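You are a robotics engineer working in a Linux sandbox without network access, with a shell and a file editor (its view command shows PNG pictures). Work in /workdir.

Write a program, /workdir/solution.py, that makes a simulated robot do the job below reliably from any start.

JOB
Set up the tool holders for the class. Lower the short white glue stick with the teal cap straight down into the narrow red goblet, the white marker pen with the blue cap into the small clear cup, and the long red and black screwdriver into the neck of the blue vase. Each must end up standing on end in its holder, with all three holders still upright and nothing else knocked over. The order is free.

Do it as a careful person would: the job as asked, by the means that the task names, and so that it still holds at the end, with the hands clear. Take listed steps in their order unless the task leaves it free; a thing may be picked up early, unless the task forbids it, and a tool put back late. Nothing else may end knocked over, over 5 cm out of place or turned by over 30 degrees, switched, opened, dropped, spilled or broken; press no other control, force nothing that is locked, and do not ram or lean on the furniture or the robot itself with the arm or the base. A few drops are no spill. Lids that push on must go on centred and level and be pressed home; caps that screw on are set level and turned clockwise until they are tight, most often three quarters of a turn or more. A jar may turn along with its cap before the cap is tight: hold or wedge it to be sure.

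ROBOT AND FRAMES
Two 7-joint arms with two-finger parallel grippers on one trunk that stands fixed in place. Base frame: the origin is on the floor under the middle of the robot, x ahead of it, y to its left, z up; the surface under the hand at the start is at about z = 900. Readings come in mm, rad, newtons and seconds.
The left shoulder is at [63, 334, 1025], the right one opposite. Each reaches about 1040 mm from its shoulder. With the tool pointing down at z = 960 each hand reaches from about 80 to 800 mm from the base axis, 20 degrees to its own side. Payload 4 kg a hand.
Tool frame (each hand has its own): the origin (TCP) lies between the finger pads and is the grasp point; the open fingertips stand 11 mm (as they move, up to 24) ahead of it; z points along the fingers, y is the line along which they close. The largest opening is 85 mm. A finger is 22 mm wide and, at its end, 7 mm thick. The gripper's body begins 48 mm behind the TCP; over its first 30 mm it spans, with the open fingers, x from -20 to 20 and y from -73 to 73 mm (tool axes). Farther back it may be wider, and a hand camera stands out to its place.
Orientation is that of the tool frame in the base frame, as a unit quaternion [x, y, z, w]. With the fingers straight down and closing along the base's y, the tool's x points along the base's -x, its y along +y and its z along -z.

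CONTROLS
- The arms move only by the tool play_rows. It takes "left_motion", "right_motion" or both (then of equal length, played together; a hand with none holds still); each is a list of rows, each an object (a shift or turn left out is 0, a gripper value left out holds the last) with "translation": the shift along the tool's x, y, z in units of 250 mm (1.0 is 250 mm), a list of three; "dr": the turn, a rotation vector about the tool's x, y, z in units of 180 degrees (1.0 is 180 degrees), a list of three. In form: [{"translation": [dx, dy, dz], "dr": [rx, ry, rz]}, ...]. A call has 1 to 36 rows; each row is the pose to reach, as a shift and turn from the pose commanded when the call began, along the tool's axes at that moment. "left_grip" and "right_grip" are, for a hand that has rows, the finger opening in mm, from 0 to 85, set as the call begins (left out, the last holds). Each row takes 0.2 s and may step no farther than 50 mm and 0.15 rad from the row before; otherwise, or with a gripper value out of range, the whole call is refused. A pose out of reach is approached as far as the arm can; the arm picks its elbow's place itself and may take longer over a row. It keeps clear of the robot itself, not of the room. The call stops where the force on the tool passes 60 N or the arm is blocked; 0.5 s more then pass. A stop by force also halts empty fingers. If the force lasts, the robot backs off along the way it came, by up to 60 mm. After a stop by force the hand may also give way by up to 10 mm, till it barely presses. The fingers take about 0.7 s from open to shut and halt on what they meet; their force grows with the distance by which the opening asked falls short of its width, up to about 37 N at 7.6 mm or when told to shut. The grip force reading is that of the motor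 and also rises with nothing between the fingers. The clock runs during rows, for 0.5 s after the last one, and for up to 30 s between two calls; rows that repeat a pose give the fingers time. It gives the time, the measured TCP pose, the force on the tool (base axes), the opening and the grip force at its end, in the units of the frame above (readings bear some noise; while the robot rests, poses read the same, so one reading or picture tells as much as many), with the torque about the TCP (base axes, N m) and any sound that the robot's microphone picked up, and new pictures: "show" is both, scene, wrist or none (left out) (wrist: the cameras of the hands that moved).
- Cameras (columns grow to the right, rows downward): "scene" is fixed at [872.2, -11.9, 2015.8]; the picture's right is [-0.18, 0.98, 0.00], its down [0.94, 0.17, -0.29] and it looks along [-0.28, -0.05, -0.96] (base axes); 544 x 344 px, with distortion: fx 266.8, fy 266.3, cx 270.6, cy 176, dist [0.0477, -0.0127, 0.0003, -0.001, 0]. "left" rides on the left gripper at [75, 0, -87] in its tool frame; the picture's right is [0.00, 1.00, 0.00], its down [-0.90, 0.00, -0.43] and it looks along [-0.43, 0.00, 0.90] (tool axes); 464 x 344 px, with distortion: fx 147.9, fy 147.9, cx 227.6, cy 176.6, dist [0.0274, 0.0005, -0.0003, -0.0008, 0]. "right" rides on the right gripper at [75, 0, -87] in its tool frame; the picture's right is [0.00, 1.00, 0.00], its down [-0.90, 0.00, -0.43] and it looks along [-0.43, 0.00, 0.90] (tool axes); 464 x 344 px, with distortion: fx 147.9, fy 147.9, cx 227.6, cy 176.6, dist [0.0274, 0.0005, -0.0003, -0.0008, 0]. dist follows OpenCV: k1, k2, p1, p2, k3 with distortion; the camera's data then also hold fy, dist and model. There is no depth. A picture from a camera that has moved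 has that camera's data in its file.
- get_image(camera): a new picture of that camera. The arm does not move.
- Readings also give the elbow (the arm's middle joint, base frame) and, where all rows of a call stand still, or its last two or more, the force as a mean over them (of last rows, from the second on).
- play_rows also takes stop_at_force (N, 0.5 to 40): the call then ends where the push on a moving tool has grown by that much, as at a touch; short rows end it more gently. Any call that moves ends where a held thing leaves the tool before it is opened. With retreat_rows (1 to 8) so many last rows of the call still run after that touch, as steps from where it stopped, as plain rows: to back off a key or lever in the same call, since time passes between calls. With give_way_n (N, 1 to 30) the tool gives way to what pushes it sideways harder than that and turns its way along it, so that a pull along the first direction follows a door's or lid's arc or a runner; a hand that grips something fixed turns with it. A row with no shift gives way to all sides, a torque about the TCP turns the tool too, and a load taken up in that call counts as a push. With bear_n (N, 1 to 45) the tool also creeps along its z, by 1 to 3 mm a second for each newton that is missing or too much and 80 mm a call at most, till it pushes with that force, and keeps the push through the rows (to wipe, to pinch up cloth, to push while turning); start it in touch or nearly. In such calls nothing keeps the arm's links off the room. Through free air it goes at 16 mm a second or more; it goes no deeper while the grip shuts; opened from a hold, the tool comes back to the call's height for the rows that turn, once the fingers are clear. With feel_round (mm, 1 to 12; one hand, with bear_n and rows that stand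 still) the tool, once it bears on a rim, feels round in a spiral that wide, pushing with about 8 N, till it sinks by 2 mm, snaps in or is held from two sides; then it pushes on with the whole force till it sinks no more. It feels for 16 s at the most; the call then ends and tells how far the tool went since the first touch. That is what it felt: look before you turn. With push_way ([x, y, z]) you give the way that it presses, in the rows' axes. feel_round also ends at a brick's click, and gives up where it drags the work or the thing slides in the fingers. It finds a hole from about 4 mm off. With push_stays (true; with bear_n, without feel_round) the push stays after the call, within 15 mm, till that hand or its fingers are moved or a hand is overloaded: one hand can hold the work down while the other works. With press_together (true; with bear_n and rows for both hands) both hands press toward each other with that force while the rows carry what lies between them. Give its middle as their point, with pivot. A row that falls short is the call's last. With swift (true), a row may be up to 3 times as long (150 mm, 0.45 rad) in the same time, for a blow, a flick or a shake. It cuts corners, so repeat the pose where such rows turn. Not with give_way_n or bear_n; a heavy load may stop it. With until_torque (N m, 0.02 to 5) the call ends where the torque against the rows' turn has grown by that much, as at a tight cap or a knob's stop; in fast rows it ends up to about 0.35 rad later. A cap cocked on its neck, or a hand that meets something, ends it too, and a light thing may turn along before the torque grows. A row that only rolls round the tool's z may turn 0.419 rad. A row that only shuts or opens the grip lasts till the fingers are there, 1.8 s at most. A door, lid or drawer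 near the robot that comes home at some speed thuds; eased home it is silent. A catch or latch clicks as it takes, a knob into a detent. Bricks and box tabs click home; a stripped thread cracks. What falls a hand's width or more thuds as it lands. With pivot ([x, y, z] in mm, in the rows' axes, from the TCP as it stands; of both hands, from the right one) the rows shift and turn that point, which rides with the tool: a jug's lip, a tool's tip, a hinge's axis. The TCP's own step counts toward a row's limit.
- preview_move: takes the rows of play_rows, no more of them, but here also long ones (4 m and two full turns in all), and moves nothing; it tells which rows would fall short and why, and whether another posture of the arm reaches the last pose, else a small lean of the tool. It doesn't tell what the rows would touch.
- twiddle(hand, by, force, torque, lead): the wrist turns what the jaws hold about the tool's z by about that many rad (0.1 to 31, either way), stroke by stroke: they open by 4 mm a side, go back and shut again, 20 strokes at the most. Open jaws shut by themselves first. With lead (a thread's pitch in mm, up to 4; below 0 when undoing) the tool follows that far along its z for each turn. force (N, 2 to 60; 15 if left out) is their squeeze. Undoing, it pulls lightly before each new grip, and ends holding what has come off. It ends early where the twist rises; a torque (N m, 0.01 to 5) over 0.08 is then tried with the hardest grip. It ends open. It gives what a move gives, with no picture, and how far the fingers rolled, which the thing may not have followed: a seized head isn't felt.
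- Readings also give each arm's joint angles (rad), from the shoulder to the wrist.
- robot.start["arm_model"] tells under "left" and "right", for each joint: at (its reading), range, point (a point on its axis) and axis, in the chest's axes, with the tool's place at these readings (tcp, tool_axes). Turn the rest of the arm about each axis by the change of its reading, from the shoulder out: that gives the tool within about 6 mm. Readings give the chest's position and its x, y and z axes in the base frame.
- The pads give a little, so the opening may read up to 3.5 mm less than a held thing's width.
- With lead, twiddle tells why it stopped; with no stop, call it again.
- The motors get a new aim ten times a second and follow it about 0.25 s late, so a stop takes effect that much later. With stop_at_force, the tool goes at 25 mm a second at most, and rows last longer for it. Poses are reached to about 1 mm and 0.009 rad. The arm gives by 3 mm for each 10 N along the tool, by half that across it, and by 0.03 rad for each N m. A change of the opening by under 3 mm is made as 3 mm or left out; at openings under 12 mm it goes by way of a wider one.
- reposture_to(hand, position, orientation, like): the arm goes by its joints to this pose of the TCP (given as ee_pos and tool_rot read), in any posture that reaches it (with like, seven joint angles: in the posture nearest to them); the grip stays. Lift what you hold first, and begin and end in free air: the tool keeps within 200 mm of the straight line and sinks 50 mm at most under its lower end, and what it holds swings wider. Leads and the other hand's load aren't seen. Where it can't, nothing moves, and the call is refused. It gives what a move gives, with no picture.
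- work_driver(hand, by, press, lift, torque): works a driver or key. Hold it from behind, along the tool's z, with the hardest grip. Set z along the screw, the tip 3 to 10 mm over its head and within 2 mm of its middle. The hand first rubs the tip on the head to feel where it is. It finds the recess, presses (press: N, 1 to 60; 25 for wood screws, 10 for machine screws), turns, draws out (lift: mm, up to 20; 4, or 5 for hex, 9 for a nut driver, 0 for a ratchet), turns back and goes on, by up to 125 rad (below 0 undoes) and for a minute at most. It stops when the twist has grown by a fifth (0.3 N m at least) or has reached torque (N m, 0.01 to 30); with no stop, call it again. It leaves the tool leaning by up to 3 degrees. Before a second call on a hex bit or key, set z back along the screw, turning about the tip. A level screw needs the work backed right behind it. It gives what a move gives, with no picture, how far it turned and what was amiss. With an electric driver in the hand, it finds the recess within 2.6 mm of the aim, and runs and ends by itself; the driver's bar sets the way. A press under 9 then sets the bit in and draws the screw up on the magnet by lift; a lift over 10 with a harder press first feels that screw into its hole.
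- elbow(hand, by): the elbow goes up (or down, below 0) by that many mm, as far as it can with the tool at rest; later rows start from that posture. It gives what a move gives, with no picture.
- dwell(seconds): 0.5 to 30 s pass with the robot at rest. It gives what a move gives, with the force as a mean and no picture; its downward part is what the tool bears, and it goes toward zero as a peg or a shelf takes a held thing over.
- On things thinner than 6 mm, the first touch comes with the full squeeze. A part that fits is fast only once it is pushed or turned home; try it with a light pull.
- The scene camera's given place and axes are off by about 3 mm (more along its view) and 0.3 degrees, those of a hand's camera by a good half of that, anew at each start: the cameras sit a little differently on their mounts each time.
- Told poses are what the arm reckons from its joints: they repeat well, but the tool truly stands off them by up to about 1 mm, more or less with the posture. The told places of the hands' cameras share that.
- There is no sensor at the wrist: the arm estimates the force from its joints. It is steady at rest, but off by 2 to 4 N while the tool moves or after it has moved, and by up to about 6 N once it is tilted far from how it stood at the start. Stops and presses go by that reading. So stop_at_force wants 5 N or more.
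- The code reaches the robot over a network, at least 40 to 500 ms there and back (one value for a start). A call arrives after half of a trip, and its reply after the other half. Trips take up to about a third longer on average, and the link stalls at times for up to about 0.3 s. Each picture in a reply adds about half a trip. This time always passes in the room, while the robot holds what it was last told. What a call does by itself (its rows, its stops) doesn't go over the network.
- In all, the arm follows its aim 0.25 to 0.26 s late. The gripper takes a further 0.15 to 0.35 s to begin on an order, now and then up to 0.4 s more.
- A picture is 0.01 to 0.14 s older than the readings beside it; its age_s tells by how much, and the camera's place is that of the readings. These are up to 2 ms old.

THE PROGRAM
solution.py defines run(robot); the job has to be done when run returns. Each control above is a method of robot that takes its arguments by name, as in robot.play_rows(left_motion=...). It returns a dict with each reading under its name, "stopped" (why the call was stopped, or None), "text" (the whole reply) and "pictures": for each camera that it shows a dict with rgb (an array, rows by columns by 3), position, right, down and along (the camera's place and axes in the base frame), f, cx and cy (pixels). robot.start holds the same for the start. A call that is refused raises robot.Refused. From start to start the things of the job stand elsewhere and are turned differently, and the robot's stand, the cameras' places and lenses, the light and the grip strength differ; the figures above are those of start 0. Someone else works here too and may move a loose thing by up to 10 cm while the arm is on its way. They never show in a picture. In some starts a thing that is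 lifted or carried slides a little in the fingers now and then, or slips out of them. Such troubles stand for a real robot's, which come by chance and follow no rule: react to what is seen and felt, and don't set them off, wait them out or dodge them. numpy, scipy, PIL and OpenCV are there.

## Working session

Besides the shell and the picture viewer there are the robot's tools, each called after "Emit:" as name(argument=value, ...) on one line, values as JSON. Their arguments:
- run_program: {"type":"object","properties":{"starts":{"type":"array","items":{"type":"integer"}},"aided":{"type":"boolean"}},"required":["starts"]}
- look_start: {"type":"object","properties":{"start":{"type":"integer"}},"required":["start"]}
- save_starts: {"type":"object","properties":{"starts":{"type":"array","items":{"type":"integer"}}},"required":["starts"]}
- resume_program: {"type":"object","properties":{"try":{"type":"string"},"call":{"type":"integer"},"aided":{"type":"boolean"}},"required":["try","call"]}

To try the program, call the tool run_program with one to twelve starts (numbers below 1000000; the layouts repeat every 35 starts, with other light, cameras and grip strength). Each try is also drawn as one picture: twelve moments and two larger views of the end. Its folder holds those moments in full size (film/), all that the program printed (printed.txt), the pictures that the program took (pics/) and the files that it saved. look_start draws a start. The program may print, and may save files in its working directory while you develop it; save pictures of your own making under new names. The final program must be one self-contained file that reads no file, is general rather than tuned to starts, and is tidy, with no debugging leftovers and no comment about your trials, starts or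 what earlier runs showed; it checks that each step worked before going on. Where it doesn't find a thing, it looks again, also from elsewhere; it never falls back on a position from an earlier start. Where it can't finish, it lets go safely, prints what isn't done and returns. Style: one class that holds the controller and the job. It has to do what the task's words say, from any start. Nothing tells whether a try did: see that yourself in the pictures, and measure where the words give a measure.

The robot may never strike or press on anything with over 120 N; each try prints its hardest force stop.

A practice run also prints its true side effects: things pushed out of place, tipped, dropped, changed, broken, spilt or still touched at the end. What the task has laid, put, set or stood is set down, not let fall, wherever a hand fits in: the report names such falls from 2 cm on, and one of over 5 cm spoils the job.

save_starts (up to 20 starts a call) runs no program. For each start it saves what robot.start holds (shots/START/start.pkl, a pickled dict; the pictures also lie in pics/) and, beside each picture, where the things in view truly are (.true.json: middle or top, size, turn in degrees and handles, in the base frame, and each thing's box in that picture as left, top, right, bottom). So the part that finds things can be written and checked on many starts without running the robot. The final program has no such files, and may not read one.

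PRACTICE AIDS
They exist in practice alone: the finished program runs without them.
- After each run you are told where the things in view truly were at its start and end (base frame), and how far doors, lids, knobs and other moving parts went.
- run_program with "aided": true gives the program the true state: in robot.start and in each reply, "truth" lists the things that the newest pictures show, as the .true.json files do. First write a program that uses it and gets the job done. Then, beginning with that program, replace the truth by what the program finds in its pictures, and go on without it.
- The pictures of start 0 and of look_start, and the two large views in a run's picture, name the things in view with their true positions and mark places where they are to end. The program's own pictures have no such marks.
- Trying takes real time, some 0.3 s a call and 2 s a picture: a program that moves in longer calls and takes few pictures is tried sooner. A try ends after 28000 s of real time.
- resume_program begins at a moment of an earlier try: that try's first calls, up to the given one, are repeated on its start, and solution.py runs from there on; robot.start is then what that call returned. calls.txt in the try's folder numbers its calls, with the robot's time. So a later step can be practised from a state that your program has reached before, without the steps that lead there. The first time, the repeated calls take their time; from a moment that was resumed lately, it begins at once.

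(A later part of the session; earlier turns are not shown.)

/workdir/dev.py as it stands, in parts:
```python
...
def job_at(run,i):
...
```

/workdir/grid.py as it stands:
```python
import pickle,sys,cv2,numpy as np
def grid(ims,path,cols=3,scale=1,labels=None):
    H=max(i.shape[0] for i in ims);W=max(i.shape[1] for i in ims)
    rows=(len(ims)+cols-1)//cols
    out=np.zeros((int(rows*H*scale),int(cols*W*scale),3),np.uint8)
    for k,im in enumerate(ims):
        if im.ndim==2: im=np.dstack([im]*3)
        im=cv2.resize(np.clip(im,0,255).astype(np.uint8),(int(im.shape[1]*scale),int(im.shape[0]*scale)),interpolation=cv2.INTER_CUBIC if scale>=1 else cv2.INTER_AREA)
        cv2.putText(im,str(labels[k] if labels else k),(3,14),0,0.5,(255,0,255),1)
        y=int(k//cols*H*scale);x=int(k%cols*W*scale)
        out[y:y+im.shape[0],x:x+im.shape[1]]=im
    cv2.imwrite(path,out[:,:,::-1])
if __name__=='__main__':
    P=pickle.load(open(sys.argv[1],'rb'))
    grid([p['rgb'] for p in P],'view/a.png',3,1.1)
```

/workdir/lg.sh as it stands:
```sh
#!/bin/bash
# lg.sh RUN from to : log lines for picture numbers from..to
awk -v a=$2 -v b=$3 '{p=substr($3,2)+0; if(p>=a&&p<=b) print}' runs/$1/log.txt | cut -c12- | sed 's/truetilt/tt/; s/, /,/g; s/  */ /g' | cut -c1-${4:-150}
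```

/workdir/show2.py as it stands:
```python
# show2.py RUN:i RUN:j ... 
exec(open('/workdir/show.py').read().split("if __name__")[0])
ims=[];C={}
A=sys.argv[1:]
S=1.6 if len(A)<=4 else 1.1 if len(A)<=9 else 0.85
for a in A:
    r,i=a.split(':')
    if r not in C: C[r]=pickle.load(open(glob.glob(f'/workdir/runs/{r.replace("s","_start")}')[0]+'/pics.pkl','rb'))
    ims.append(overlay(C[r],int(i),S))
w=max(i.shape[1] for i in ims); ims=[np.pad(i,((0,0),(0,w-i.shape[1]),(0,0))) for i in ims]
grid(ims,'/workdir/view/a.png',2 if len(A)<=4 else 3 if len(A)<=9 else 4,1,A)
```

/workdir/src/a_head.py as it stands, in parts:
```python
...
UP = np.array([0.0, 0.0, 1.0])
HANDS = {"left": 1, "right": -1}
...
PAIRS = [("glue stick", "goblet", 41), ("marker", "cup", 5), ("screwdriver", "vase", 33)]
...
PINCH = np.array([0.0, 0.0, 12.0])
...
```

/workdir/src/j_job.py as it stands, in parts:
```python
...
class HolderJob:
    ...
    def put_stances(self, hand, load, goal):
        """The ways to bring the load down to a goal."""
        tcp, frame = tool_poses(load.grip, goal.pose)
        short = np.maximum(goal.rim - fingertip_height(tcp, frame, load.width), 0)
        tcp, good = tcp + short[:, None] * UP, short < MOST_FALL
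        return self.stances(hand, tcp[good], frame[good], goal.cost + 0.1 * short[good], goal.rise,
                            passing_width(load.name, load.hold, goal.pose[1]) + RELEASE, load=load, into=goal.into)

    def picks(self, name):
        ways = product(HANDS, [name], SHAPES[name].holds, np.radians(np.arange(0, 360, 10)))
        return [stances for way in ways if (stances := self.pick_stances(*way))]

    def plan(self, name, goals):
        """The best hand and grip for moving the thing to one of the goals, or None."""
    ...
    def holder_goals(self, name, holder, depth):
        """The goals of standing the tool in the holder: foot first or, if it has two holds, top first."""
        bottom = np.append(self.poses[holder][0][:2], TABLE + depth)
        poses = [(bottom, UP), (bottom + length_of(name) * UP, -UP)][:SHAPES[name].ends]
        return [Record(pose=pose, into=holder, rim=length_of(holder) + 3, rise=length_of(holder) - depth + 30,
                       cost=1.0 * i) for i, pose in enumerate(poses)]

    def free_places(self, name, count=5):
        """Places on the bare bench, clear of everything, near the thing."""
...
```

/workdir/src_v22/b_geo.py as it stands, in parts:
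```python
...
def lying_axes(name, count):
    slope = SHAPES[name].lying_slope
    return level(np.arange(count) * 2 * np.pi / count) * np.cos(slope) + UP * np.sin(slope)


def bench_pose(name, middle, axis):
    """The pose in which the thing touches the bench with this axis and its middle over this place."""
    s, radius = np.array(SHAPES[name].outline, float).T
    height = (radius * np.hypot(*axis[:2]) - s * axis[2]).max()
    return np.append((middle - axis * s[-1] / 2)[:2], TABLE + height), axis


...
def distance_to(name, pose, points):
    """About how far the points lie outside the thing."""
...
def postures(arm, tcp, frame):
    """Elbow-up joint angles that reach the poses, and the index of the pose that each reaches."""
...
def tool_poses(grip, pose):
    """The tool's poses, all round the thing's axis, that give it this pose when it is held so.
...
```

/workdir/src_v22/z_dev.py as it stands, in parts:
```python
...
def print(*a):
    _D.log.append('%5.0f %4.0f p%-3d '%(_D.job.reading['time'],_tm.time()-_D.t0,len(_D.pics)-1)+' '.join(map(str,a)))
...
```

Emit:
run_program(starts=[24,4,5,6,7,8,10,11,13,14], aided=true)

```text
start 24: the program ran to its end; ended at 403 s after 267 calls; force stops 0; side effects: none; picture: runs/018_start24/film.png
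truly, at the start (base frame, mm): marker pen middle [402.0, 453.0, 909.0], turned -161.0 degrees; rinsing cup middle [214.0, 428.0, 943.0], turned -154.0 degrees; glue stick middle [534.0, 610.0, 948.0], turned -126.0 degrees; faceted goblet middle [627.0, 705.0, 961.0], turned -137.0 degrees; cross screwdriver middle [338.0, 192.0, 915.0], turned -124.0 degrees; fluted vase middle [407.0, 72.0, 977.0], turned -161.0 degrees; owl figurine middle [438.0, 366.0, 930.0], turned -35.0 degrees; cracked beehive figurine middle [290.0, 573.0, 922.0], turned 97.0 degrees; gnome figurine middle [479.0, 330.0, 937.0], turned -60.0 degrees; small toad figurine middle [206.0, 568.0, 909.0], turned 71.0 degrees; cracked printed ball middle [171.0, 589.0, 917.0], turned 154.0 degrees; toad figurine middle [245.0, 623.0, 920.0], turned -60.0 degrees; plywood tile middle [369.0, 575.0, 902.0], turned -45.0 degrees; penguin figurine middle [516.0, 288.0, 927.0], turned -25.0 degrees; large printer power switch middle [73.0, 592.0, 926.0], slid to 0.0 (shut 0.0, open 9.0); plastic squeegee middle [325.0, 694.0, 946.0], turned -45.0 degrees
truly, at the end (base frame, mm): marker pen middle [277.0, 420.0, 972.0], turned -54.0 degrees; rinsing cup middle [277.0, 418.0, 943.0], turned -159.0 degrees; glue stick middle [628.0, 704.0, 989.0], turned -104.0 degrees; faceted goblet middle [627.0, 705.0, 961.0], turned -137.0 degrees; cross screwdriver middle [404.0, 72.0, 1036.0], turned 180.0 degrees; fluted vase middle [407.0, 72.0, 977.0], turned -161.0 degrees; owl figurine middle [438.0, 366.0, 930.0], turned -35.0 degrees; small toad figurine middle [206.0, 568.0, 909.0], turned 71.0 degrees; cracked beehive figurine middle [290.0, 573.0, 922.0], turned 97.0 degrees; cracked printed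 ball middle [171.0, 589.0, 917.0], turned 154.0 degrees; gnome figurine middle [479.0, 330.0, 937.0], turned -60.0 degrees; toad figurine middle [245.0, 623.0, 920.0], turned -60.0 degrees; large printer power switch middle [73.0, 592.0, 926.0], slid to 0.0 (shut 0.0, open 9.0); plywood tile middle [369.0, 575.0, 902.0], turned -45.0 degrees; penguin figurine middle [516.0, 288.0, 927.0], turned -25.0 degrees; plastic squeegee middle [325.0, 694.0, 946.0], turned -45.0 degrees
truly, parts that move: large printer power switch slides from 0 (shut) to 9 (open) mm: 0 at the start, 0 to 0 on the way, 0 at the end; print button slides from 0 (shut) to 2 (open) mm: -0 at the start, -0 to -0 on the way, -0 at the end; large printer heat button slides from 0 (shut) to 2 (open) mm: -0 at the start, -0 to -0 on the way, -0 at the end; print bed slides from 0 (shut) to 210 (open) mm: 0 at the start, 0 to 0 on the way, 0 at the end; model dial turns from -45 (shut) to 45 (open) degrees: 0 at the start, 0 to 0 on the way, 0 at the end; print head slides from -110 (shut) to 115 (open) mm: 0 at the start, 0 to 0 on the way, 0 at the end; small spray bottle trigger turns from 0 (shut) to 20 (open) degrees: -0 at the start, -0 to -0 on the way, -0 at the end
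  332  747 p58  Setback: the screwdriver slipped out of the fingers

start 4: the program ran to its end; ended at 409 s after 237 calls; force stops 0; side effects: none; picture: runs/018_start4/film.png
truly, at the start (base frame, mm): marker pen middle [534.0, 53.0, 909.0], turned 43.0 degrees; rinsing cup middle [488.0, 172.0, 943.0], turned -126.0 degrees; glue stick middle [814.0, 149.0, 948.0], turned -123.0 degrees; faceted goblet middle [853.0, 51.0, 961.0], turned 61.0 degrees; cross screwdriver middle [418.0, -48.0, 915.0], turned 8.0 degrees; fluted vase middle [432.0, -242.0, 977.0], turned -56.0 degrees; large printer power switch middle [520.0, 367.0, 926.0], slid to 0.0 (shut 0.0, open 9.0); gnome figurine middle [622.0, -105.0, 937.0], turned -105.0 degrees; penguin figurine middle [619.0, -161.0, 927.0], turned -70.0 degrees; owl figurine middle [618.0, -51.0, 930.0], turned -80.0 degrees; fox figurine middle [617.0, -221.0, 925.0], turned -100.0 degrees; cracked printed ball middle [588.0, 295.0, 917.0], turned 109.0 degrees; small toad figurine middle [597.0, 256.0, 909.0], turned 26.0 degrees; chick figurine middle [622.0, -270.0, 920.0], turned -60.0 degrees
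truly, at the end (base frame, mm): marker pen middle [485.0, 172.0, 972.0], turned -2.0 degrees; rinsing cup middle [488.0, 172.0, 943.0], turned -126.0 degrees; glue stick middle [854.0, 52.0, 989.0], turned -149.0 degrees; faceted goblet middle [853.0, 51.0, 961.0], turned 61.0 degrees; cross screwdriver middle [429.0, -244.0, 1035.0], turned -138.0 degrees; fluted vase middle [432.0, -242.0, 977.0], turned -56.0 degrees; large printer heat button middle [482.0, 431.0, 924.0], slid to -0.0 (shut 0.0, open 2.0); large printer power switch middle [520.0, 367.0, 926.0], slid to 0.0 (shut 0.0, open 9.0); model dial middle [490.0, 576.0, 936.0], turned to 0.0 degrees (shut -45.0, open 45.0)
truly, parts that move: large printer power switch slides from 0 (shut) to 9 (open) mm: 0 at the start, 0 to 0 on the way, 0 at the end; model dial turns from -45 (shut) to 45 (open) degrees: 0 at the start, 0 to 0 on the way, 0 at the end; large printer heat button slides from 0 (shut) to 2 (open) mm: -0 at the start, -0 to -0 on the way, -0 at the end; print bed slides from 0 (shut) to 210 (open) mm: 0 at the start, 0 to 0 on the way, 0 at the end; print button slides from 0 (shut) to 2 (open) mm: -0 at the start, -0 to -0 on the way, -0 at the end; small spray bottle trigger turns from 0 (shut) to 20 (open) degrees: -0 at the start, -0 to -0 on the way, -0 at the end

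start 5: the program ran to its end; ended at 348 s after 230 calls; force stops 0; side effects: none; picture: runs/018_start5/film.png
truly, at the start (base frame, mm): marker pen middle [521.0, 45.0, 909.0], turned -74.0 degrees; rinsing cup middle [440.0, 109.0, 943.0], turned -96.0 degrees; glue stick middle [721.0, -62.0, 948.0], turned 123.0 degrees; faceted goblet middle [834.0, -16.0, 961.0], turned -18.0 degrees; cross screwdriver middle [379.0, -240.0, 915.0], turned -9.0 degrees; fluted vase middle [483.0, -448.0, 977.0], turned 91.0 degrees; small toad figurine middle [547.0, 206.0, 909.0], turned 26.0 degrees; cracked printed ball middle [538.0, 245.0, 917.0], turned 109.0 degrees; large printer power switch middle [470.0, 317.0, 926.0], slid to 0.0 (shut 0.0, open 9.0); cracked beehive figurine middle [610.0, 150.0, 922.0], turned 52.0 degrees; gnome figurine middle [572.0, -155.0, 937.0], turned -105.0 degrees; penguin figurine middle [569.0, -211.0, 927.0], turned -70.0 degrees; owl figurine middle [568.0, -101.0, 930.0], turned -80.0 degrees; fox figurine middle [567.0, -271.0, 925.0], turned -100.0 degrees; toad figurine middle [614.0, 217.0, 920.0], turned -105.0 degrees; chick figurine middle [572.0, -320.0, 920.0], turned -60.0 degrees
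truly, at the end (base frame, mm): marker pen middle [443.0, 108.0, 972.0], turned 3.0 degrees; rinsing cup middle [440.0, 109.0, 943.0], turned -96.0 degrees; glue stick middle [833.0, -16.0, 989.0], turned 86.0 degrees; faceted goblet middle [834.0, -16.0, 961.0], turned -18.0 degrees; cross screwdriver middle [479.0, -448.0, 1035.0], turned -175.0 degrees; fluted vase middle [483.0, -448.0, 977.0], turned 91.0 degrees; large printer heat button middle [432.0, 381.0, 924.0], slid to -0.0 (shut 0.0, open 2.0); large printer power switch middle [470.0, 317.0, 926.0], slid to 0.0 (shut 0.0, open 9.0); model dial middle [440.0, 526.0, 936.0], turned to 0.0 degrees (shut -45.0, open 45.0); gold build plate middle [574.0, 443.0, 982.0], turned -90.0 degrees; print bed middle [575.0, 443.0, 975.0], slid to 0.0 (shut 0.0, open 210.0); cracked printed ball middle [538.0, 245.0, 917.0], turned 109.0 degrees
truly, parts that move: large printer power switch slides from 0 (shut) to 9 (open) mm: 0 at the start, 0 to 0 on the way, 0 at the end; large printer heat button slides from 0 (shut) to 2 (open) mm: -0 at the start, -0 to -0 on the way, -0 at the end; model dial turns from -45 (shut) to 45 (open) degrees: 0 at the start, 0 to 0 on the way, 0 at the end; print bed slides from 0 (shut) to 210 (open) mm: 0 at the start, 0 to 0 on the way, 0 at the end; print button slides from 0 (shut) to 2 (open) mm: -0 at the start, -0 to -0 on the way, -0 at the end; small spray bottle trigger turns from 0 (shut) to 20 (open) degrees: -0 at the start, -0 to -0 on the way, -0 at the end

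start 6: the program ran to its end; ended at 358 s after 239 calls; force stops 0; side effects: none; picture: runs/018_start6/film.png
truly, at the start (base frame, mm): marker pen middle [500.0, 14.0, 909.0], turned 162.0 degrees; rinsing cup middle [531.0, 121.0, 943.0], turned -172.0 degrees; glue stick middle [755.0, 50.0, 948.0], turned 179.0 degrees; faceted goblet middle [772.0, -24.0, 961.0], turned 125.0 degrees; cross screwdriver middle [429.0, -90.0, 915.0], turned 18.0 degrees; fluted vase middle [488.0, -419.0, 977.0], turned 90.0 degrees; large printer power switch middle [470.0, 317.0, 926.0], slid to 0.0 (shut 0.0, open 9.0); gnome figurine middle [572.0, -155.0, 937.0], turned -105.0 degrees; cracked printed ball middle [538.0, 245.0, 917.0], turned 109.0 degrees; small toad figurine middle [547.0, 206.0, 909.0], turned 26.0 degrees; penguin figurine middle [569.0, -211.0, 927.0], turned -70.0 degrees; owl figurine middle [568.0, -101.0, 930.0], turned -80.0 degrees; fox figurine middle [567.0, -271.0, 925.0], turned -100.0 degrees; cracked beehive figurine middle [610.0, 150.0, 922.0], turned 52.0 degrees; large printer heat button middle [432.0, 381.0, 924.0], slid to -0.0 (shut 0.0, open 2.0); toad figurine middle [614.0, 217.0, 920.0], turned -105.0 degrees
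truly, at the end (base frame, mm): marker pen middle [533.0, 122.0, 972.0], turned 36.0 degrees; rinsing cup middle [531.0, 121.0, 943.0], turned -172.0 degrees; glue stick middle [771.0, -23.0, 989.0], turned -159.0 degrees; faceted goblet middle [772.0, -24.0, 961.0], turned 125.0 degrees; cross screwdriver middle [484.0, -419.0, 1035.0], turned -175.0 degrees; fluted vase middle [488.0, -419.0, 977.0], turned 90.0 degrees; large printer heat button middle [432.0, 381.0, 924.0], slid to -0.0 (shut 0.0, open 2.0); large printer power switch middle [470.0, 317.0, 926.0], slid to 0.0 (shut 0.0, open 9.0); model dial middle [440.0, 526.0, 936.0], turned to 0.0 degrees (shut -45.0, open 45.0); gold build plate middle [574.0, 443.0, 982.0], turned -90.0 degrees; print bed middle [575.0, 443.0, 975.0], slid to 0.0 (shut 0.0, open 210.0); cracked printed ball middle [538.0, 245.0, 917.0], turned 109.0 degrees
truly, parts that move: large printer power switch slides from 0 (shut) to 9 (open) mm: 0 at the start, 0 to 0 on the way, 0 at the end; large printer heat button slides from 0 (shut) to 2 (open) mm: -0 at the start, -0 to -0 on the way, -0 at the end; model dial turns from -45 (shut) to 45 (open) degrees: 0 at the start, 0 to 0 on the way, 0 at the end; print bed slides from 0 (shut) to 210 (open) mm: 0 at the start, 0 to 0 on the way, 0 at the end; print button slides from 0 (shut) to 2 (open) mm: -0 at the start, -0 to -0 on the way, -0 at the end; print head slides from -110 (shut) to 115 (open) mm: 0 at the start, 0 to 0 on the way, 0 at the end; small spray bottle trigger turns from 0 (shut) to 20 (open) degrees: -0 at the start, -0 to -0 on the way, -0 at the end

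start 7: the program ran to its end; ended at 1596 s after 910 calls; force stops 0; side effects: none; picture: runs/018_start7/film.png
truly, at the start (base frame, mm): marker pen middle [626.0, -39.0, 909.0], turned 5.0 degrees; rinsing cup middle [443.0, 182.0, 943.0], turned 43.0 degrees; glue stick middle [586.0, 23.0, 948.0], turned 94.0 degrees; faceted goblet middle [907.0, 147.0, 961.0], turned 4.0 degrees; cross screwdriver middle [401.0, -90.0, 915.0], turned 65.0 degrees; fluted vase middle [424.0, -390.0, 977.0], turned -154.0 degrees; large printer power switch middle [470.0, 317.0, 926.0], slid to 0.0 (shut 0.0, open 9.0); small toad figurine middle [547.0, 206.0, 909.0], turned 26.0 degrees; cracked printed ball middle [538.0, 245.0, 917.0], turned 109.0 degrees; gnome figurine middle [572.0, -155.0, 937.0], turned -105.0 degrees; owl figurine middle [568.0, -101.0, 930.0], turned -80.0 degrees; cracked beehive figurine middle [610.0, 150.0, 922.0], turned 52.0 degrees; penguin figurine middle [569.0, -211.0, 927.0], turned -70.0 degrees; toad figurine middle [614.0, 217.0, 920.0], turned -105.0 degrees; fox figurine middle [567.0, -271.0, 925.0], turned -100.0 degrees
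truly, at the end (base frame, mm): marker pen middle [443.0, 183.0, 972.0], turned -54.0 degrees; rinsing cup middle [443.0, 182.0, 943.0], turned 43.0 degrees; glue stick middle [856.0, 64.0, 913.0], turned 22.0 degrees; faceted goblet middle [907.0, 147.0, 961.0], turned 4.0 degrees; cross screwdriver middle [420.0, -389.0, 1034.0], turned 168.0 degrees; fluted vase middle [424.0, -390.0, 977.0], turned -154.0 degrees; large printer heat button middle [432.0, 381.0, 924.0], slid to -0.0 (shut 0.0, open 2.0); large printer power switch middle [470.0, 317.0, 926.0], slid to 0.0 (shut 0.0, open 9.0); model dial middle [440.0, 526.0, 936.0], turned to 0.0 degrees (shut -45.0, open 45.0); gold build plate middle [574.0, 443.0, 982.0], turned -90.0 degrees; print bed middle [575.0, 443.0, 975.0], slid to 0.0 (shut 0.0, open 210.0); cracked printed ball middle [538.0, 245.0, 917.0], turned 109.0 degrees
truly, parts that move: large printer power switch slides from 0 (shut) to 9 (open) mm: 0 at the start, 0 to 0 on the way, 0 at the end; print bed slides from 0 (shut) to 210 (open) mm: 0 at the start, 0 to 0 on the way, 0 at the end; model dial turns from -45 (shut) to 45 (open) degrees: 0 at the start, 0 to 0 on the way, 0 at the end; print button slides from 0 (shut) to 2 (open) mm: -0 at the start, -0 to -0 on the way, -0 at the end; large printer heat button slides from 0 (shut) to 2 (open) mm: -0 at the start, -0 to -0 on the way, -0 at the end; print head slides from -110 (shut) to 115 (open) mm: 0 at the start, 0 to 0 on the way, 0 at the end
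  233  522 p34  Setback: the glue stick slipped out of the fingers
  280  605 p40  Setback: there is no way to take the glue stick and bring it to its place
  310  651 p44  Setback: there is no way to take the glue stick and bring it to its place
  472  908 p70  Setback: there is no way to take the glue stick and bring it to its place
  639 1114 p96  Setback: there is no way to take the glue stick and bring it to its place
  849 1357 p124 Setback: the marker slipped out of the fingers
 1077 1622 p155 Setback: there is no way to take the glue stick and bring it to its place
 1099 1646 p159 Setback: there is no way to take the glue stick and bring it to its place
 1266 1833 p185 Setback: there is no way to take the glue stick and bring it to its place
 1423 1966 p211 Setback: there is no way to take the glue stick and bring it to its place
 1583 2099 p237 Setback: there is no way to take the glue stick and bring it to its place
 1595 2106 p238 Not done: the glue stick wasn't seen standing in the goblet

start 8: the program ran to its end; ended at 365 s after 242 calls; force stops 0; side effects: none; picture: runs/018_start8/film.png
truly, at the start (base frame, mm): marker pen middle [438.0, -7.0, 909.0], turned 59.0 degrees; rinsing cup middle [452.0, 112.0, 943.0], turned -173.0 degrees; glue stick middle [748.0, 52.0, 948.0], turned -29.0 degrees; faceted goblet middle [818.0, -68.0, 961.0], turned 130.0 degrees; cross screwdriver middle [427.0, -207.0, 915.0], turned 13.0 degrees; fluted vase middle [404.0, -402.0, 977.0], turned 68.0 degrees; large printer power switch middle [470.0, 267.0, 926.0], slid to 0.0 (shut 0.0, open 9.0); cracked printed ball middle [538.0, 195.0, 917.0], turned 109.0 degrees; small toad figurine middle [547.0, 156.0, 909.0], turned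 26.0 degrees; gnome figurine middle [572.0, -205.0, 937.0], turned -105.0 degrees; owl figurine middle [568.0, -151.0, 930.0], turned -80.0 degrees; large printer heat button middle [432.0, 331.0, 924.0], slid to -0.0 (shut 0.0, open 2.0); cracked beehive figurine middle [610.0, 100.0, 922.0], turned 52.0 degrees; penguin figurine middle [569.0, -261.0, 927.0], turned -70.0 degrees; toad figurine middle [614.0, 167.0, 920.0], turned -105.0 degrees; fox figurine middle [567.0, -321.0, 925.0], turned -100.0 degrees
truly, at the end (base frame, mm): marker pen middle [451.0, 110.0, 972.0], turned 119.0 degrees; rinsing cup middle [452.0, 112.0, 943.0], turned -173.0 degrees; glue stick middle [819.0, -68.0, 989.0], turned -54.0 degrees; faceted goblet middle [818.0, -68.0, 961.0], turned 130.0 degrees; cross screwdriver middle [404.0, -398.0, 1035.0], turned 90.0 degrees; fluted vase middle [404.0, -402.0, 977.0], turned 68.0 degrees; model dial middle [440.0, 476.0, 936.0], turned to 0.0 degrees (shut -45.0, open 45.0); gold build plate middle [574.0, 393.0, 982.0], turned -90.0 degrees; print bed middle [575.0, 393.0, 975.0], slid to 0.0 (shut 0.0, open 210.0)
truly, parts that move: large printer power switch slides from 0 (shut) to 9 (open) mm: 0 at the start, 0 to 0 on the way, 0 at the end; large printer heat button slides from 0 (shut) to 2 (open) mm: -0 at the start, -0 to -0 on the way, -0 at the end; print bed slides from 0 (shut) to 210 (open) mm: 0 at the start, 0 to 0 on the way, 0 at the end; model dial turns from -45 (shut) to 45 (open) degrees: 0 at the start, 0 to 0 on the way, 0 at the end; print head slides from -110 (shut) to 115 (open) mm: 0 at the start, 0 to 0 on the way, 0 at the end; print button slides from 0 (shut) to 2 (open) mm: -0 at the start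, -0 to -0 on the way, -0 at the end; small spray bottle trigger turns from 0 (shut) to 20 (open) degrees: -0 at the start, -0 to -0 on the way, -0 at the end

start 10: the program ran to its end; ended at 369 s after 235 calls; force stops 0; side effects: none; picture: runs/018_start10/film.png
truly, at the start (base frame, mm): marker pen middle [625.0, -16.0, 909.0], turned -57.0 degrees; rinsing cup middle [470.0, 52.0, 943.0], turned 170.0 degrees; glue stick middle [687.0, 310.0, 948.0], turned 137.0 degrees; faceted goblet middle [721.0, 394.0, 961.0], turned 148.0 degrees; cross screwdriver middle [511.0, -128.0, 915.0], turned -40.0 degrees; fluted vase middle [800.0, -227.0, 977.0], turned -82.0 degrees; large printer power switch middle [249.0, 345.0, 926.0], slid to 0.0 (shut 0.0, open 9.0); cracked printed ball middle [348.0, 341.0, 917.0], turned 154.0 degrees; small toad figurine middle [382.0, 320.0, 909.0], turned 71.0 degrees; yellow filament strand middle [329.0, 578.0, 1249.0]; print button middle [197.0, 343.0, 924.0], slid to -0.0 (shut 0.0, open 2.0); cracked beehive figurine middle [466.0, 326.0, 922.0], turned 97.0 degrees; toad figurine middle [422.0, 375.0, 920.0], turned -60.0 degrees; large printer heat button middle [177.0, 363.0, 924.0], slid to -0.0 (shut 0.0, open 2.0); gold build plate middle [233.0, 507.0, 982.0], turned -45.0 degrees; print bed middle [234.0, 508.0, 975.0], slid to 0.0 (shut 0.0, open 210.0)
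truly, at the end (base frame, mm): marker pen middle [528.0, 77.0, 972.0], turned -53.0 degrees; rinsing cup middle [526.0, 80.0, 943.0], turned 170.0 degrees; glue stick middle [720.0, 393.0, 989.0], turned 102.0 degrees; faceted goblet middle [720.0, 394.0, 961.0], turned 148.0 degrees; cross screwdriver middle [797.0, -230.0, 1034.0], turned -153.0 degrees; fluted vase middle [801.0, -229.0, 977.0], turned -79.0 degrees; yellow filament strand middle [329.0, 578.0, 1249.0]; gold build plate middle [233.0, 507.0, 982.0], turned -45.0 degrees; print bed middle [234.0, 508.0, 975.0], slid to 0.0 (shut 0.0, open 210.0); large printer power switch middle [249.0, 345.0, 926.0], slid to 0.0 (shut 0.0, open 9.0); print head middle [321.0, 605.0, 1054.0], slid to 0.0 (shut -110.0, open 115.0); cracked printed ball middle [348.0, 341.0, 917.0], turned 154.0 degrees; large printer middle [293.0, 572.0, 1166.0], turned -45.0 degrees; small toad figurine middle [382.0, 320.0, 909.0], turned 71.0 degrees; toad figurine middle [422.0, 375.0, 920.0], turned -60.0 degrees; printer gantry middle [305.0, 667.0, 1047.0], slid to -0.0 (shut 0.0, open 130.0)
truly, parts that move: large printer power switch slides from 0 (shut) to 9 (open) mm: 0 at the start, 0 to 0 on the way, 0 at the end; print button slides from 0 (shut) to 2 (open) mm: -0 at the start, -0 to -0 on the way, -0 at the end; large printer heat button slides from 0 (shut) to 2 (open) mm: -0 at the start, -0 to -0 on the way, -0 at the end; print bed slides from 0 (shut) to 210 (open) mm: 0 at the start, 0 to 0 on the way, 0 at the end; print head slides from -110 (shut) to 115 (open) mm: 0 at the start, 0 to 0 on the way, 0 at the end; model dial turns from -45 (shut) to 45 (open) degrees: 0 at the start, 0 to 0 on the way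, 0 at the end; printer gantry slides from 0 (shut) to 130 (open) mm: -0 at the start, -0 to -0 on the way, -0 at the end; small spray bottle trigger turns from 0 (shut) to 20 (open) degrees: -0 at the start, -0 to -0 on the way, -0 at the end

start 11: the program ran to its end; ended at 380 s after 253 calls; force stops 0; side effects: none; picture: runs/018_start11/film.png
truly, at the start (base frame, mm): marker pen middle [586.0, 25.0, 909.0], turned 161.0 degrees; rinsing cup middle [448.0, 31.0, 943.0], turned -64.0 degrees; glue stick middle [664.0, -58.0, 948.0], turned -39.0 degrees; faceted goblet middle [891.0, 176.0, 961.0], turned -103.0 degrees; cross screwdriver middle [410.0, -225.0, 915.0], turned 140.0 degrees; fluted vase middle [462.0, -479.0, 977.0], turned 116.0 degrees; small toad figurine middle [547.0, 206.0, 909.0], turned 26.0 degrees; gnome figurine middle [572.0, -155.0, 937.0], turned -105.0 degrees; cracked printed ball middle [538.0, 245.0, 917.0], turned 109.0 degrees; large printer power switch middle [470.0, 317.0, 926.0], slid to 0.0 (shut 0.0, open 9.0); penguin figurine middle [569.0, -211.0, 927.0], turned -70.0 degrees; owl figurine middle [568.0, -101.0, 930.0], turned -80.0 degrees; cracked beehive figurine middle [610.0, 150.0, 922.0], turned 52.0 degrees; fox figurine middle [567.0, -271.0, 925.0], turned -100.0 degrees; toad figurine middle [614.0, 217.0, 920.0], turned -105.0 degrees; chick figurine middle [572.0, -320.0, 920.0], turned -60.0 degrees
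truly, at the end (base frame, mm): marker pen middle [448.0, 30.0, 972.0], turned 50.0 degrees; rinsing cup middle [448.0, 31.0, 943.0], turned -64.0 degrees; glue stick middle [891.0, 176.0, 989.0], turned -27.0 degrees; faceted goblet middle [891.0, 176.0, 961.0], turned -103.0 degrees; cross screwdriver middle [460.0, -476.0, 1036.0], turned 116.0 degrees; fluted vase middle [462.0, -479.0, 977.0], turned 116.0 degrees; large printer heat button middle [432.0, 381.0, 924.0], slid to -0.0 (shut 0.0, open 2.0); large printer power switch middle [470.0, 317.0, 926.0], slid to 0.0 (shut 0.0, open 9.0); model dial middle [440.0, 526.0, 936.0], turned to 0.0 degrees (shut -45.0, open 45.0); gold build plate middle [574.0, 443.0, 982.0], turned -90.0 degrees; print bed middle [575.0, 443.0, 975.0], slid to 0.0 (shut 0.0, open 210.0); cracked printed ball middle [538.0, 245.0, 917.0], turned 109.0 degrees
truly, parts that move: large printer power switch slides from 0 (shut) to 9 (open) mm: 0 at the start, 0 to 0 on the way, 0 at the end; large printer heat button slides from 0 (shut) to 2 (open) mm: -0 at the start, -0 to -0 on the way, -0 at the end; model dial turns from -45 (shut) to 45 (open) degrees: 0 at the start, 0 to 0 on the way, 0 at the end; print bed slides from 0 (shut) to 210 (open) mm: 0 at the start, 0 to 0 on the way, 0 at the end; print head slides from -110 (shut) to 115 (open) mm: 0 at the start, 0 to 0 on the way, 0 at the end; print button slides from 0 (shut) to 2 (open) mm: -0 at the start, -0 to -0 on the way, -0 at the end; small spray bottle trigger turns from 0 (shut) to 20 (open) degrees: -0 at the start, -0 to -0 on the way, -0 at the end

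start 13: the program ran to its end; ended at 431 s after 259 calls; force stops 0; side effects: none; picture: runs/018_start13/film.png
truly, at the start (base frame, mm): marker pen middle [643.0, 9.0, 909.0], turned 167.0 degrees; rinsing cup middle [508.0, 106.0, 943.0], turned -156.0 degrees; glue stick middle [743.0, -45.0, 948.0], turned 65.0 degrees; faceted goblet middle [883.0, 19.0, 961.0], turned 145.0 degrees; cross screwdriver middle [460.0, -110.0, 915.0], turned 0.0 degrees; fluted vase middle [403.0, -207.0, 977.0], turned 76.0 degrees; large printer power switch middle [520.0, 317.0, 926.0], slid to 0.0 (shut 0.0, open 9.0); gnome figurine middle [622.0, -155.0, 937.0], turned -105.0 degrees; cracked printed ball middle [588.0, 245.0, 917.0], turned 109.0 degrees; small toad figurine middle [597.0, 206.0, 909.0], turned 26.0 degrees; owl figurine middle [618.0, -101.0, 930.0], turned -80.0 degrees; penguin figurine middle [619.0, -211.0, 927.0], turned -70.0 degrees; large printer heat button middle [482.0, 381.0, 924.0], slid to -0.0 (shut 0.0, open 2.0); fox figurine middle [617.0, -271.0, 925.0], turned -100.0 degrees; cracked beehive figurine middle [660.0, 150.0, 922.0], turned 52.0 degrees
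truly, at the end (base frame, mm): marker pen middle [511.0, 96.0, 972.0], turned 98.0 degrees; rinsing cup middle [508.0, 106.0, 943.0], turned -156.0 degrees; glue stick middle [883.0, 21.0, 989.0], turned 101.0 degrees; faceted goblet middle [883.0, 19.0, 961.0], turned 145.0 degrees; cross screwdriver middle [400.0, -209.0, 1034.0], turned -130.0 degrees; fluted vase middle [403.0, -207.0, 977.0], turned 75.0 degrees; large printer heat button middle [482.0, 381.0, 924.0], slid to -0.0 (shut 0.0, open 2.0); large printer power switch middle [520.0, 317.0, 926.0], slid to 0.0 (shut 0.0, open 9.0); model dial middle [490.0, 526.0, 936.0], turned to 0.0 degrees (shut -45.0, open 45.0)
truly, parts that move: large printer power switch slides from 0 (shut) to 9 (open) mm: 0 at the start, 0 to 0 on the way, 0 at the end; large printer heat button slides from 0 (shut) to 2 (open) mm: -0 at the start, -0 to -0 on the way, -0 at the end; model dial turns from -45 (shut) to 45 (open) degrees: 0 at the start, 0 to 0 on the way, 0 at the end; print bed slides from 0 (shut) to 210 (open) mm: 0 at the start, 0 to 0 on the way, 0 at the end; print button slides from 0 (shut) to 2 (open) mm: -0 at the start, -0 to -0 on the way, -0 at the end; small spray bottle trigger turns from 0 (shut) to 20 (open) degrees: -0 at the start, -0 to -0 on the way, -0 at the end
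  255  555 p42  Setback: something has been moved

start 14: the program ran to its end; ended at 367 s after 242 calls; force stops 0; side effects: none; picture: runs/018_start14/film.png
truly, at the start (base frame, mm): marker pen middle [374.0, -57.0, 909.0], turned -8.0 degrees; rinsing cup middle [489.0, 129.0, 943.0], turned 79.0 degrees; glue stick middle [502.0, -38.0, 948.0], turned 11.0 degrees; faceted goblet middle [944.0, 22.0, 961.0], turned 84.0 degrees; cross screwdriver middle [378.0, -144.0, 915.0], turned 2.0 degrees; fluted vase middle [441.0, -533.0, 977.0], turned 96.0 degrees; gnome figurine middle [572.0, -155.0, 937.0], turned -105.0 degrees; small toad figurine middle [547.0, 206.0, 909.0], turned 26.0 degrees; cracked printed ball middle [538.0, 245.0, 917.0], turned 109.0 degrees; penguin figurine middle [569.0, -211.0, 927.0], turned -70.0 degrees; large printer power switch middle [470.0, 317.0, 926.0], slid to 0.0 (shut 0.0, open 9.0); owl figurine middle [568.0, -101.0, 930.0], turned -80.0 degrees; cracked beehive figurine middle [610.0, 150.0, 922.0], turned 52.0 degrees; fox figurine middle [567.0, -271.0, 925.0], turned -100.0 degrees; toad figurine middle [614.0, 217.0, 920.0], turned -105.0 degrees; chick figurine middle [572.0, -320.0, 920.0], turned -60.0 degrees
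truly, at the end (base frame, mm): marker pen middle [491.0, 129.0, 972.0], turned 40.0 degrees; rinsing cup middle [489.0, 129.0, 943.0], turned 79.0 degrees; glue stick middle [944.0, 23.0, 989.0], turned 44.0 degrees; faceted goblet middle [944.0, 22.0, 961.0], turned 84.0 degrees; cross screwdriver middle [437.0, -533.0, 1036.0], turned 172.0 degrees; fluted vase middle [441.0, -534.0, 977.0], turned 96.0 degrees; large printer heat button middle [432.0, 381.0, 924.0], slid to -0.0 (shut 0.0, open 2.0); large printer power switch middle [470.0, 317.0, 926.0], slid to 0.0 (shut 0.0, open 9.0); model dial middle [440.0, 526.0, 936.0], turned to 0.0 degrees (shut -45.0, open 45.0); gold build plate middle [574.0, 443.0, 982.0], turned -90.0 degrees; print bed middle [575.0, 443.0, 975.0], slid to 0.0 (shut 0.0, open 210.0); cracked printed ball middle [538.0, 245.0, 917.0], turned 109.0 degrees
truly, parts that move: large printer power switch slides from 0 (shut) to 9 (open) mm: 0 at the start, 0 to 0 on the way, 0 at the end; large printer heat button slides from 0 (shut) to 2 (open) mm: -0 at the start, -0 to -0 on the way, -0 at the end; model dial turns from -45 (shut) to 45 (open) degrees: 0 at the start, 0 to 0 on the way, 0 at the end; print bed slides from 0 (shut) to 210 (open) mm: 0 at the start, 0 to 0 on the way, 0 at the end; print button slides from 0 (shut) to 2 (open) mm: -0 at the start, -0 to -0 on the way, -0 at the end; small spray bottle trigger turns from 0 (shut) to 20 (open) degrees: -0 at the start, -0 to -0 on the way, -0 at the end; kitchen scale tare button slides from 0 (shut) to 2 (open) mm: -0 at the start, -0 to -0 on the way, -0 at the end
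```

```bash
cd /workdir; cp -r src src_v23; ./lg.sh 018_start7 32 40 150 | grep -v "spot.*True 1"; python3 show2.py 018s7:39 018s7:40
```

```text
p32 spot glue stick True 2 0.87/2.0 at [586,23,948] tilt 0 ERR [-0.2,-0.1,0.3] tt 0
p32 plan glue stick left hold 89 h12 p30 x-0.9 goblet [908,147,941] cost 5.7
p33 stays glue stick True 0.81/1.0 at [586,22,949] tilt 0 ERR [0.0,-0.6,0.5] tt 0 moved 0.7
p34 stays glue stick True 0.81/1.0 at [586,22,949] tilt 0 ERR [-0.1,-0.5,0.6] tt 0 moved 0.6
p34 grip 24.9 25.7
p34 !! play_rows stopped in row 7 (left hand): the held thing left the tool; the comman [] [2.3,-0.4,0.8] 0.0
p34 grip 0.0 20.5
p34 Setback: the glue stick slipped out of the fingers
p34 plan glue stick left hold 89 h36 p30 x-0.9 goblet [908,147,941] cost 6.0
p36 spot goblet True 2 0.85/2.0 at [907,146,961] tilt 0 ERR [-0.2,-0.6,0.2] tt 0
p36 stowedfit 0.03/0.61 at [893,165,987] tilt 18 ERR [37.4,100.8,73.6] tt 90
p36 plan glue stick left hold 89 h36 p30 x-0.9 goblet [907,146,941] cost 6.3
p37 stays marker False 0.05/1.0 at [631,-37,910] tilt 90 ERR [4.1,17.5,2.1] tt 54 moved 6.4
p37 stays glue stick False 0.02/1.0 at [586,26,948] tilt 0 ERR [-270.1,-38.2,35.0] tt 90 moved 3.2
p37 spot glue stick False 1 0.02/1.0 at [586,23,948] tilt 0 ERR [-270.4,-41.4,35.0] tt 90
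p37 spot glue stick False 1 0.02/1.0 at [586,23,948] tilt 0 ERR [-270.4,-41.4,35.0] tt 90
p38 stays glue stick False 0.02/1.0 at [581,20,948] tilt 0 ERR [-274.5,-43.6,35.0] tt 90 moved 4.7
p38 spot glue stick False 1 0.03/1.0 at [586,23,948] tilt 0 ERR [-270.4,-41.4,35.0] tt 90
p38 spot glue stick False 2 0.02/2.0 at [586,23,948] tilt 0 ERR [-270.4,-41.4,35.0] tt 90
p39 spot glue stick True 2 0.02/2.0 0.75/1.1 0.39/1.0 at [850,66,912] tilt 90 ERR [-6.3,1.8,-0.9] tt 90
p40 spot glue stick True 2 0.95/1.0 at [855,63,912] tilt 90 ERR [-1.0,-0.6,-0.8] tt 90
p40 plan glue stick None
p40 Setback: there is no way to take the glue stick and bring it to its place
p40 plan glue stick None
```

View /workdir/view/a.png

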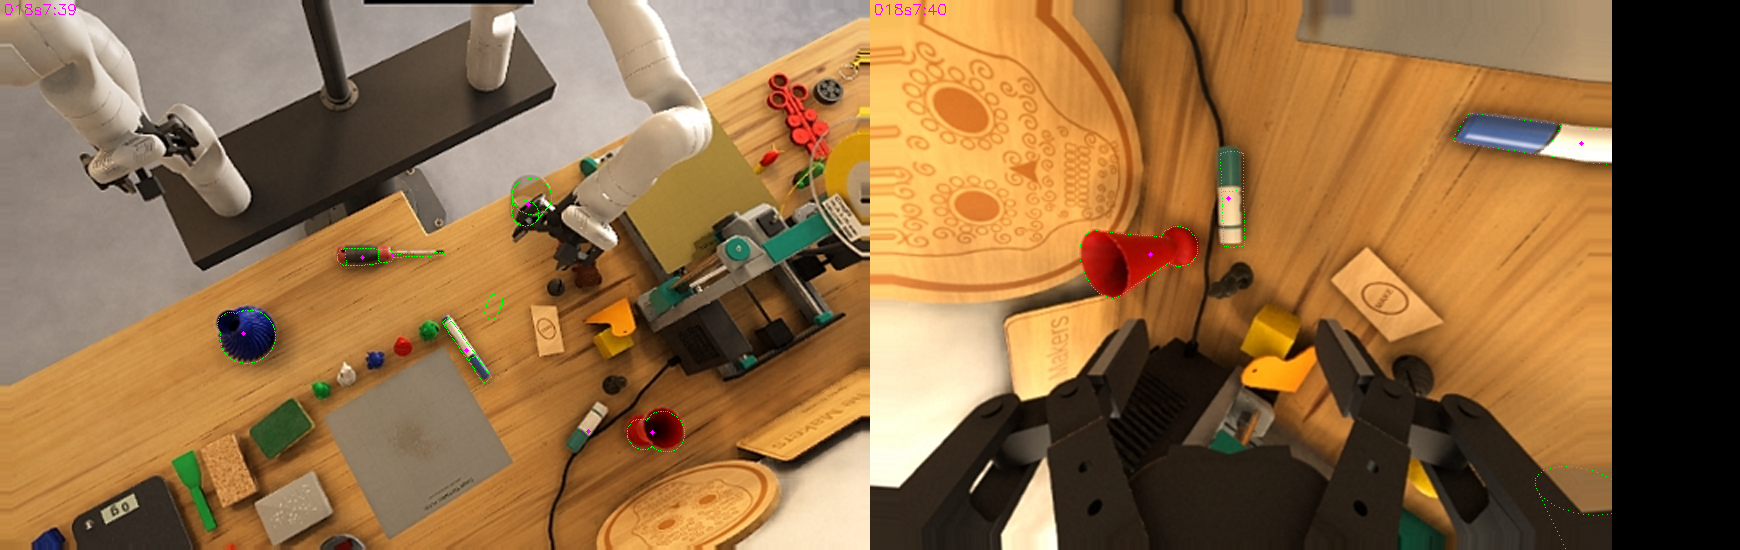

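```bash
cd /workdir && cat src/e_stereo.py | sed -n 1,104p; cat > t9.py <<'E'
from dev import *
j,D=job_at('018_start7',40)
n='glue stick';pose=j.poses[n];print(pose)
P=D['points'];near=P[distance_to(n,pose,P)<45];print(len(near),near.round()[::max(1,len(near)//12)].tolist())
for h in HANDS:
  for hold in (89,48,10):
    tot=np.zeros(4,int);best=-99
    for sl in np.radians(np.arange(0,360,10)):
        axis=np.array([np.sin(sl),0,np.cos(sl)]);op=46
        tcp,frame=tool_poses((PINCH-hold*axis,axis),pose)
        lean=abs(frame[:,2,1])
        if not len(tcp): continue
        q,i=postures(j.arms[h],tcp,frame)
        ok=frame[i,2,2]<-.4
        tot+=[(ok&(lean[i]<x)).sum() for x in(.1,.25,.45,.65)]
    print(h,hold,tot)
E
python3 t9.py
```

```text
# ---------------------------------------------------------------- what stands on the bench

def depth_map(view, others):
    """Depth of the pixels that show something standing above the bench, 0 elsewhere."""
    size = view.valid.shape[::-1]
    back = np.linalg.inv(view.matrix)

    def mismatch(normal, distance):
        costs = []
        for other in others:
            warp = other.matrix @ (np.eye(3) + np.outer(view.eye - other.eye, normal) / distance) @ back
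            moved = cv2.warpPerspective(other.detail, warp, size, flags=cv2.INTER_LINEAR | cv2.WARP_INVERSE_MAP)
            cost = cv2.transform(cv2.absdiff(moved, view.detail), np.float32([[1, 1, 1, 4]]))
            costs.append(cv2.blur(np.minimum(cost, 1.5), (7, 7)))
        best, second = costs[0], np.full_like(costs[0], 1.5)
        for cost in costs[1:]:
            best, second = np.minimum(best, cost), np.minimum(second, np.maximum(best, cost))
        return (best + second) / 2

    nearness = np.linspace(1 / 1500, 1 / 140, 90)
    costs = np.array([mismatch(view.matrix[2], 1 / near) for near in nearness])
    best = np.clip(costs.argmin(0), 1, len(nearness) - 2)
    before, cost, after = (np.take_along_axis(costs, best[None] + step, 0)[0] for step in (-1, 0, 1))
    between = np.clip((before - after) / (2 * (before + after - 2 * cost) + 1e-6), -0.5, 0.5)
    depth = 1 / np.interp(best + between, np.arange(len(nearness)), nearness)
    texture = cv2.blur(np.minimum(abs(view.detail[..., :3]).sum(2), 1.5), (7, 7))
    sure = (cost < 0.55 * texture) & (texture > 0.3) & (cost < 0.75 * mismatch(UP, TABLE - view.eye[2]))
    return np.where(sure & view.edges, depth, 0).astype(np.float32)


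def standing_points(views, scene):
    """Points on the edges of what stands on the bench, each confirmed from another place."""
    for view in views:
        smooth = cv2.GaussianBlur(view.rgb, (0, 0), 0.8) / np.exp(view.wood[2])
        detail = smooth - cv2.GaussianBlur(smooth, (0, 0), 3)
        detail /= np.sqrt(cv2.GaussianBlur((detail ** 2).sum(2), (0, 0), 3) + 0.05 ** 2)[..., None]
        view.detail = np.dstack([detail, cv2.erode(view.valid, np.ones((5, 5)))])
        slope = np.sqrt(sum((cv2.Sobel(smooth, -1, *way) ** 2).sum(2) for way in ((1, 0), (0, 1))))
        view.edges = (slope > 0.2) & (slope > 0.7 * cv2.dilate(slope, np.ones((3, 3)))) & (view.detail[..., 3] > 0)
    depths = []
    for view in views:
        apart = [np.linalg.norm(other.eye - view.eye) for other in views]
        others = [views[i] for i in np.argsort(apart) if 25 < apart[i] < 260][:4]
        depths.append(depth_map(view, others) if len(others) > 1 else np.zeros_like(view.valid))
    found = []
    for view, depth in zip(views, depths):
        points = view.eye + rays(view)[depth > 0] * depth[depth > 0, None]
        points = points[points[:, 2] > TABLE + 12]
        votes = np.zeros(len(points))
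        for other, its_depth in zip(views, depths):
            pixels, expected = project(other, points)
            votes += abs(sample(its_depth, pixels.round()) - expected) < 0.02 * expected
        found.append(points[votes >= 2])
    points = np.concatenate(found)
    points = points[~seen_through(points, views + [scene] * 5)]
    near, far = cKDTree(points).query(points, [14, 60])[0].T
    return points[(near < 16) & ((far < 45) | (points[:, 2] < TABLE + 100))]


def wood_map(view):
    return view.valid * (abs(view.tone) < [0.14, 0.2, 0.7]).all(2)


def seen_through(points, views):
    """Which of the points the views look straight through, onto bare wood."""
    through, seen = np.zeros((2, len(points)))
    for view in views:
        pixels = project(view, points)[0]
        through += sample(cv2.erode(wood_map(view), np.ones((7, 7))), pixels)
        seen += sample(view.valid, pixels)
    return through > 0.15 * seen + 0.5


def map_cells():
    return MAP_CORNER + CELL * np.dstack([*np.indices(MAP_SIZE[:2]), np.zeros(MAP_SIZE[:2])])


def distance_field(points, closed):
    """Distances from all that lies under the points or over the closed cells of the map."""
    heights = np.where(closed, np.inf, -1)
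    index = np.round((points - MAP_CORNER) / CELL).astype(int)
    index = index[((index[:, :2] >= 0) & (index[:, :2] < MAP_SIZE[:2])).all(1)]
    # What is seen to be tall may go on beyond the top of the pictures.
    np.maximum.at(heights, (index[:, 0], index[:, 1]), np.where(index[:, 2] * CELL > 300, np.inf, index[:, 2]))
    return CELL * ndimage.distance_transform_edt(np.arange(MAP_SIZE[2]) > heights[..., None]).astype(np.float32)


def bare_bench(views):
    """For each cell of the map, how far the largest patch of bare wood reaches all round it."""
    wooden, seen = np.zeros((2, *MAP_SIZE[:2]))
    for view in views:
        pixels = project(view, map_cells())[0]
        wooden += sample(wood_map(view), pixels)
        seen += sample(view.valid, pixels)
    reach = CELL * ndimage.distance_transform_edt(wooden > 0.6 * seen + 0.5)
    patches = ndimage.label(reach > 15)[0]
    return reach * (patches == np.bincount(patches[patches > 0], minlength=2).argmax())


def look_up(grid, points):
    index = np.moveaxis((points - MAP_CORNER) / CELL, -1, 0)[:grid.ndim]
    return ndimage.map_coordinates(grid, index, order=1, mode="nearest")
(array([831.87927064, 110.3406964 , 912.09101718]), array([ 3.70666758e-01, -9.28765931e-01, -8.85428096e-11]))
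20 [[823.0, 139.0, 924.0], [829.0, 133.0, 922.0], [825.0, 131.0, 917.0], [817.0, 136.0, 928.0], [818.0, 134.0, 923.0], [822.0, 138.0, 920.0], [821.0, 138.0, 918.0], [816.0, 146.0, 931.0], [825.0, 134.0, 924.0], [821.0, 139.0, 925.0], [825.0, 134.0, 922.0], [822.0, 137.0, 922.0], [824.0, 141.0, 917.0], [826.0, 138.0, 915.0], [826.0, 135.0, 916.0], [821.0, 137.0, 923.0], [823.0, 137.0, 920.0], [823.0, 135.0, 919.0], [823.0, 134.0, 918.0], [821.0, 138.0, 918.0]]
left 89 [ 38  96 192 306]
left 48 [ 38 134 250 384]
left 10 [ 58 174 288 424]
right 89 [ 0  0  0 74]
right 48 [ 0  0  0 74]
right 10 [ 0  0  0 76]
```

```bash
cd /workdir && cat > t9.py <<'E'
from dev import *
j,D=job_at('018_start7',40)
n='glue stick';pose=j.poses[n]
for g in (10,5,0,-5):
    j.least_gap=g;P=j.picks(n);print('gap',g,[(p.hand,p.hold,len(p.cost),round(p.cost.min(),1)) for p in P][:8])
j.least_gap=10
goals=j.holder_goals(*PAIRS[0])
for place in j.free_places(n):
    o=[]
    for axis in lying_axes(n,8):
        j.poses[n]=bench_pose(n,place,axis);p=j.plan(n,goals);o.append(p and round(p.cost,1))
    j.poses[n]=bench_pose(n,place,UP);p=j.plan(n,goals)
    print(place,o,'standing',p and round(p.cost,1))
j.poses[n]=pose
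for h in HANDS:
  for hold in (89,):
    r=[]
    for d in range(0,360,10):
        sl=np.radians(d);axis=np.array([np.sin(sl),0,np.cos(sl)])
        s=j.put_stances(h,Record(name=n,grip=(PINCH-hold*axis,axis),width=24,hold=hold),goals[0])
        if s: r.append((d,round(s.cost.min(),1)))
    print('put',h,hold,r)
E
python3 t9.py | sed 's/np.float64//g'
```

```text
gap 10 []
gap 5 []
gap 0 []
gap -5 []
[772.  60. 900.] [None, None, None, None, (6.2), (10.2), None, None] standing 4.9
[688.  67. 900.] [None, None, (10.5), (6.0), (6.5), (6.7), (10.9), None] standing 5.1
[604.  53. 900.] [None, (10.0), (6.3), (7.4), (6.3), (6.7), (8.7), None] standing 5.3
[534.  95. 900.] [None, (7.7), None, None, None, (5.9), (7.1), (9.7)] standing 5.6
[765. -24. 900.] [None, None, None, (5.6), (7.3), (10.1), None, None] standing 4.9
put left 89 [(110, (2.2)), (120, (2.2)), (130, (2.9)), (230, (3.2)), (240, (2.3)), (250, (2.3))]
put right 89 [(110, (3.0)), (250, (3.1))]
```

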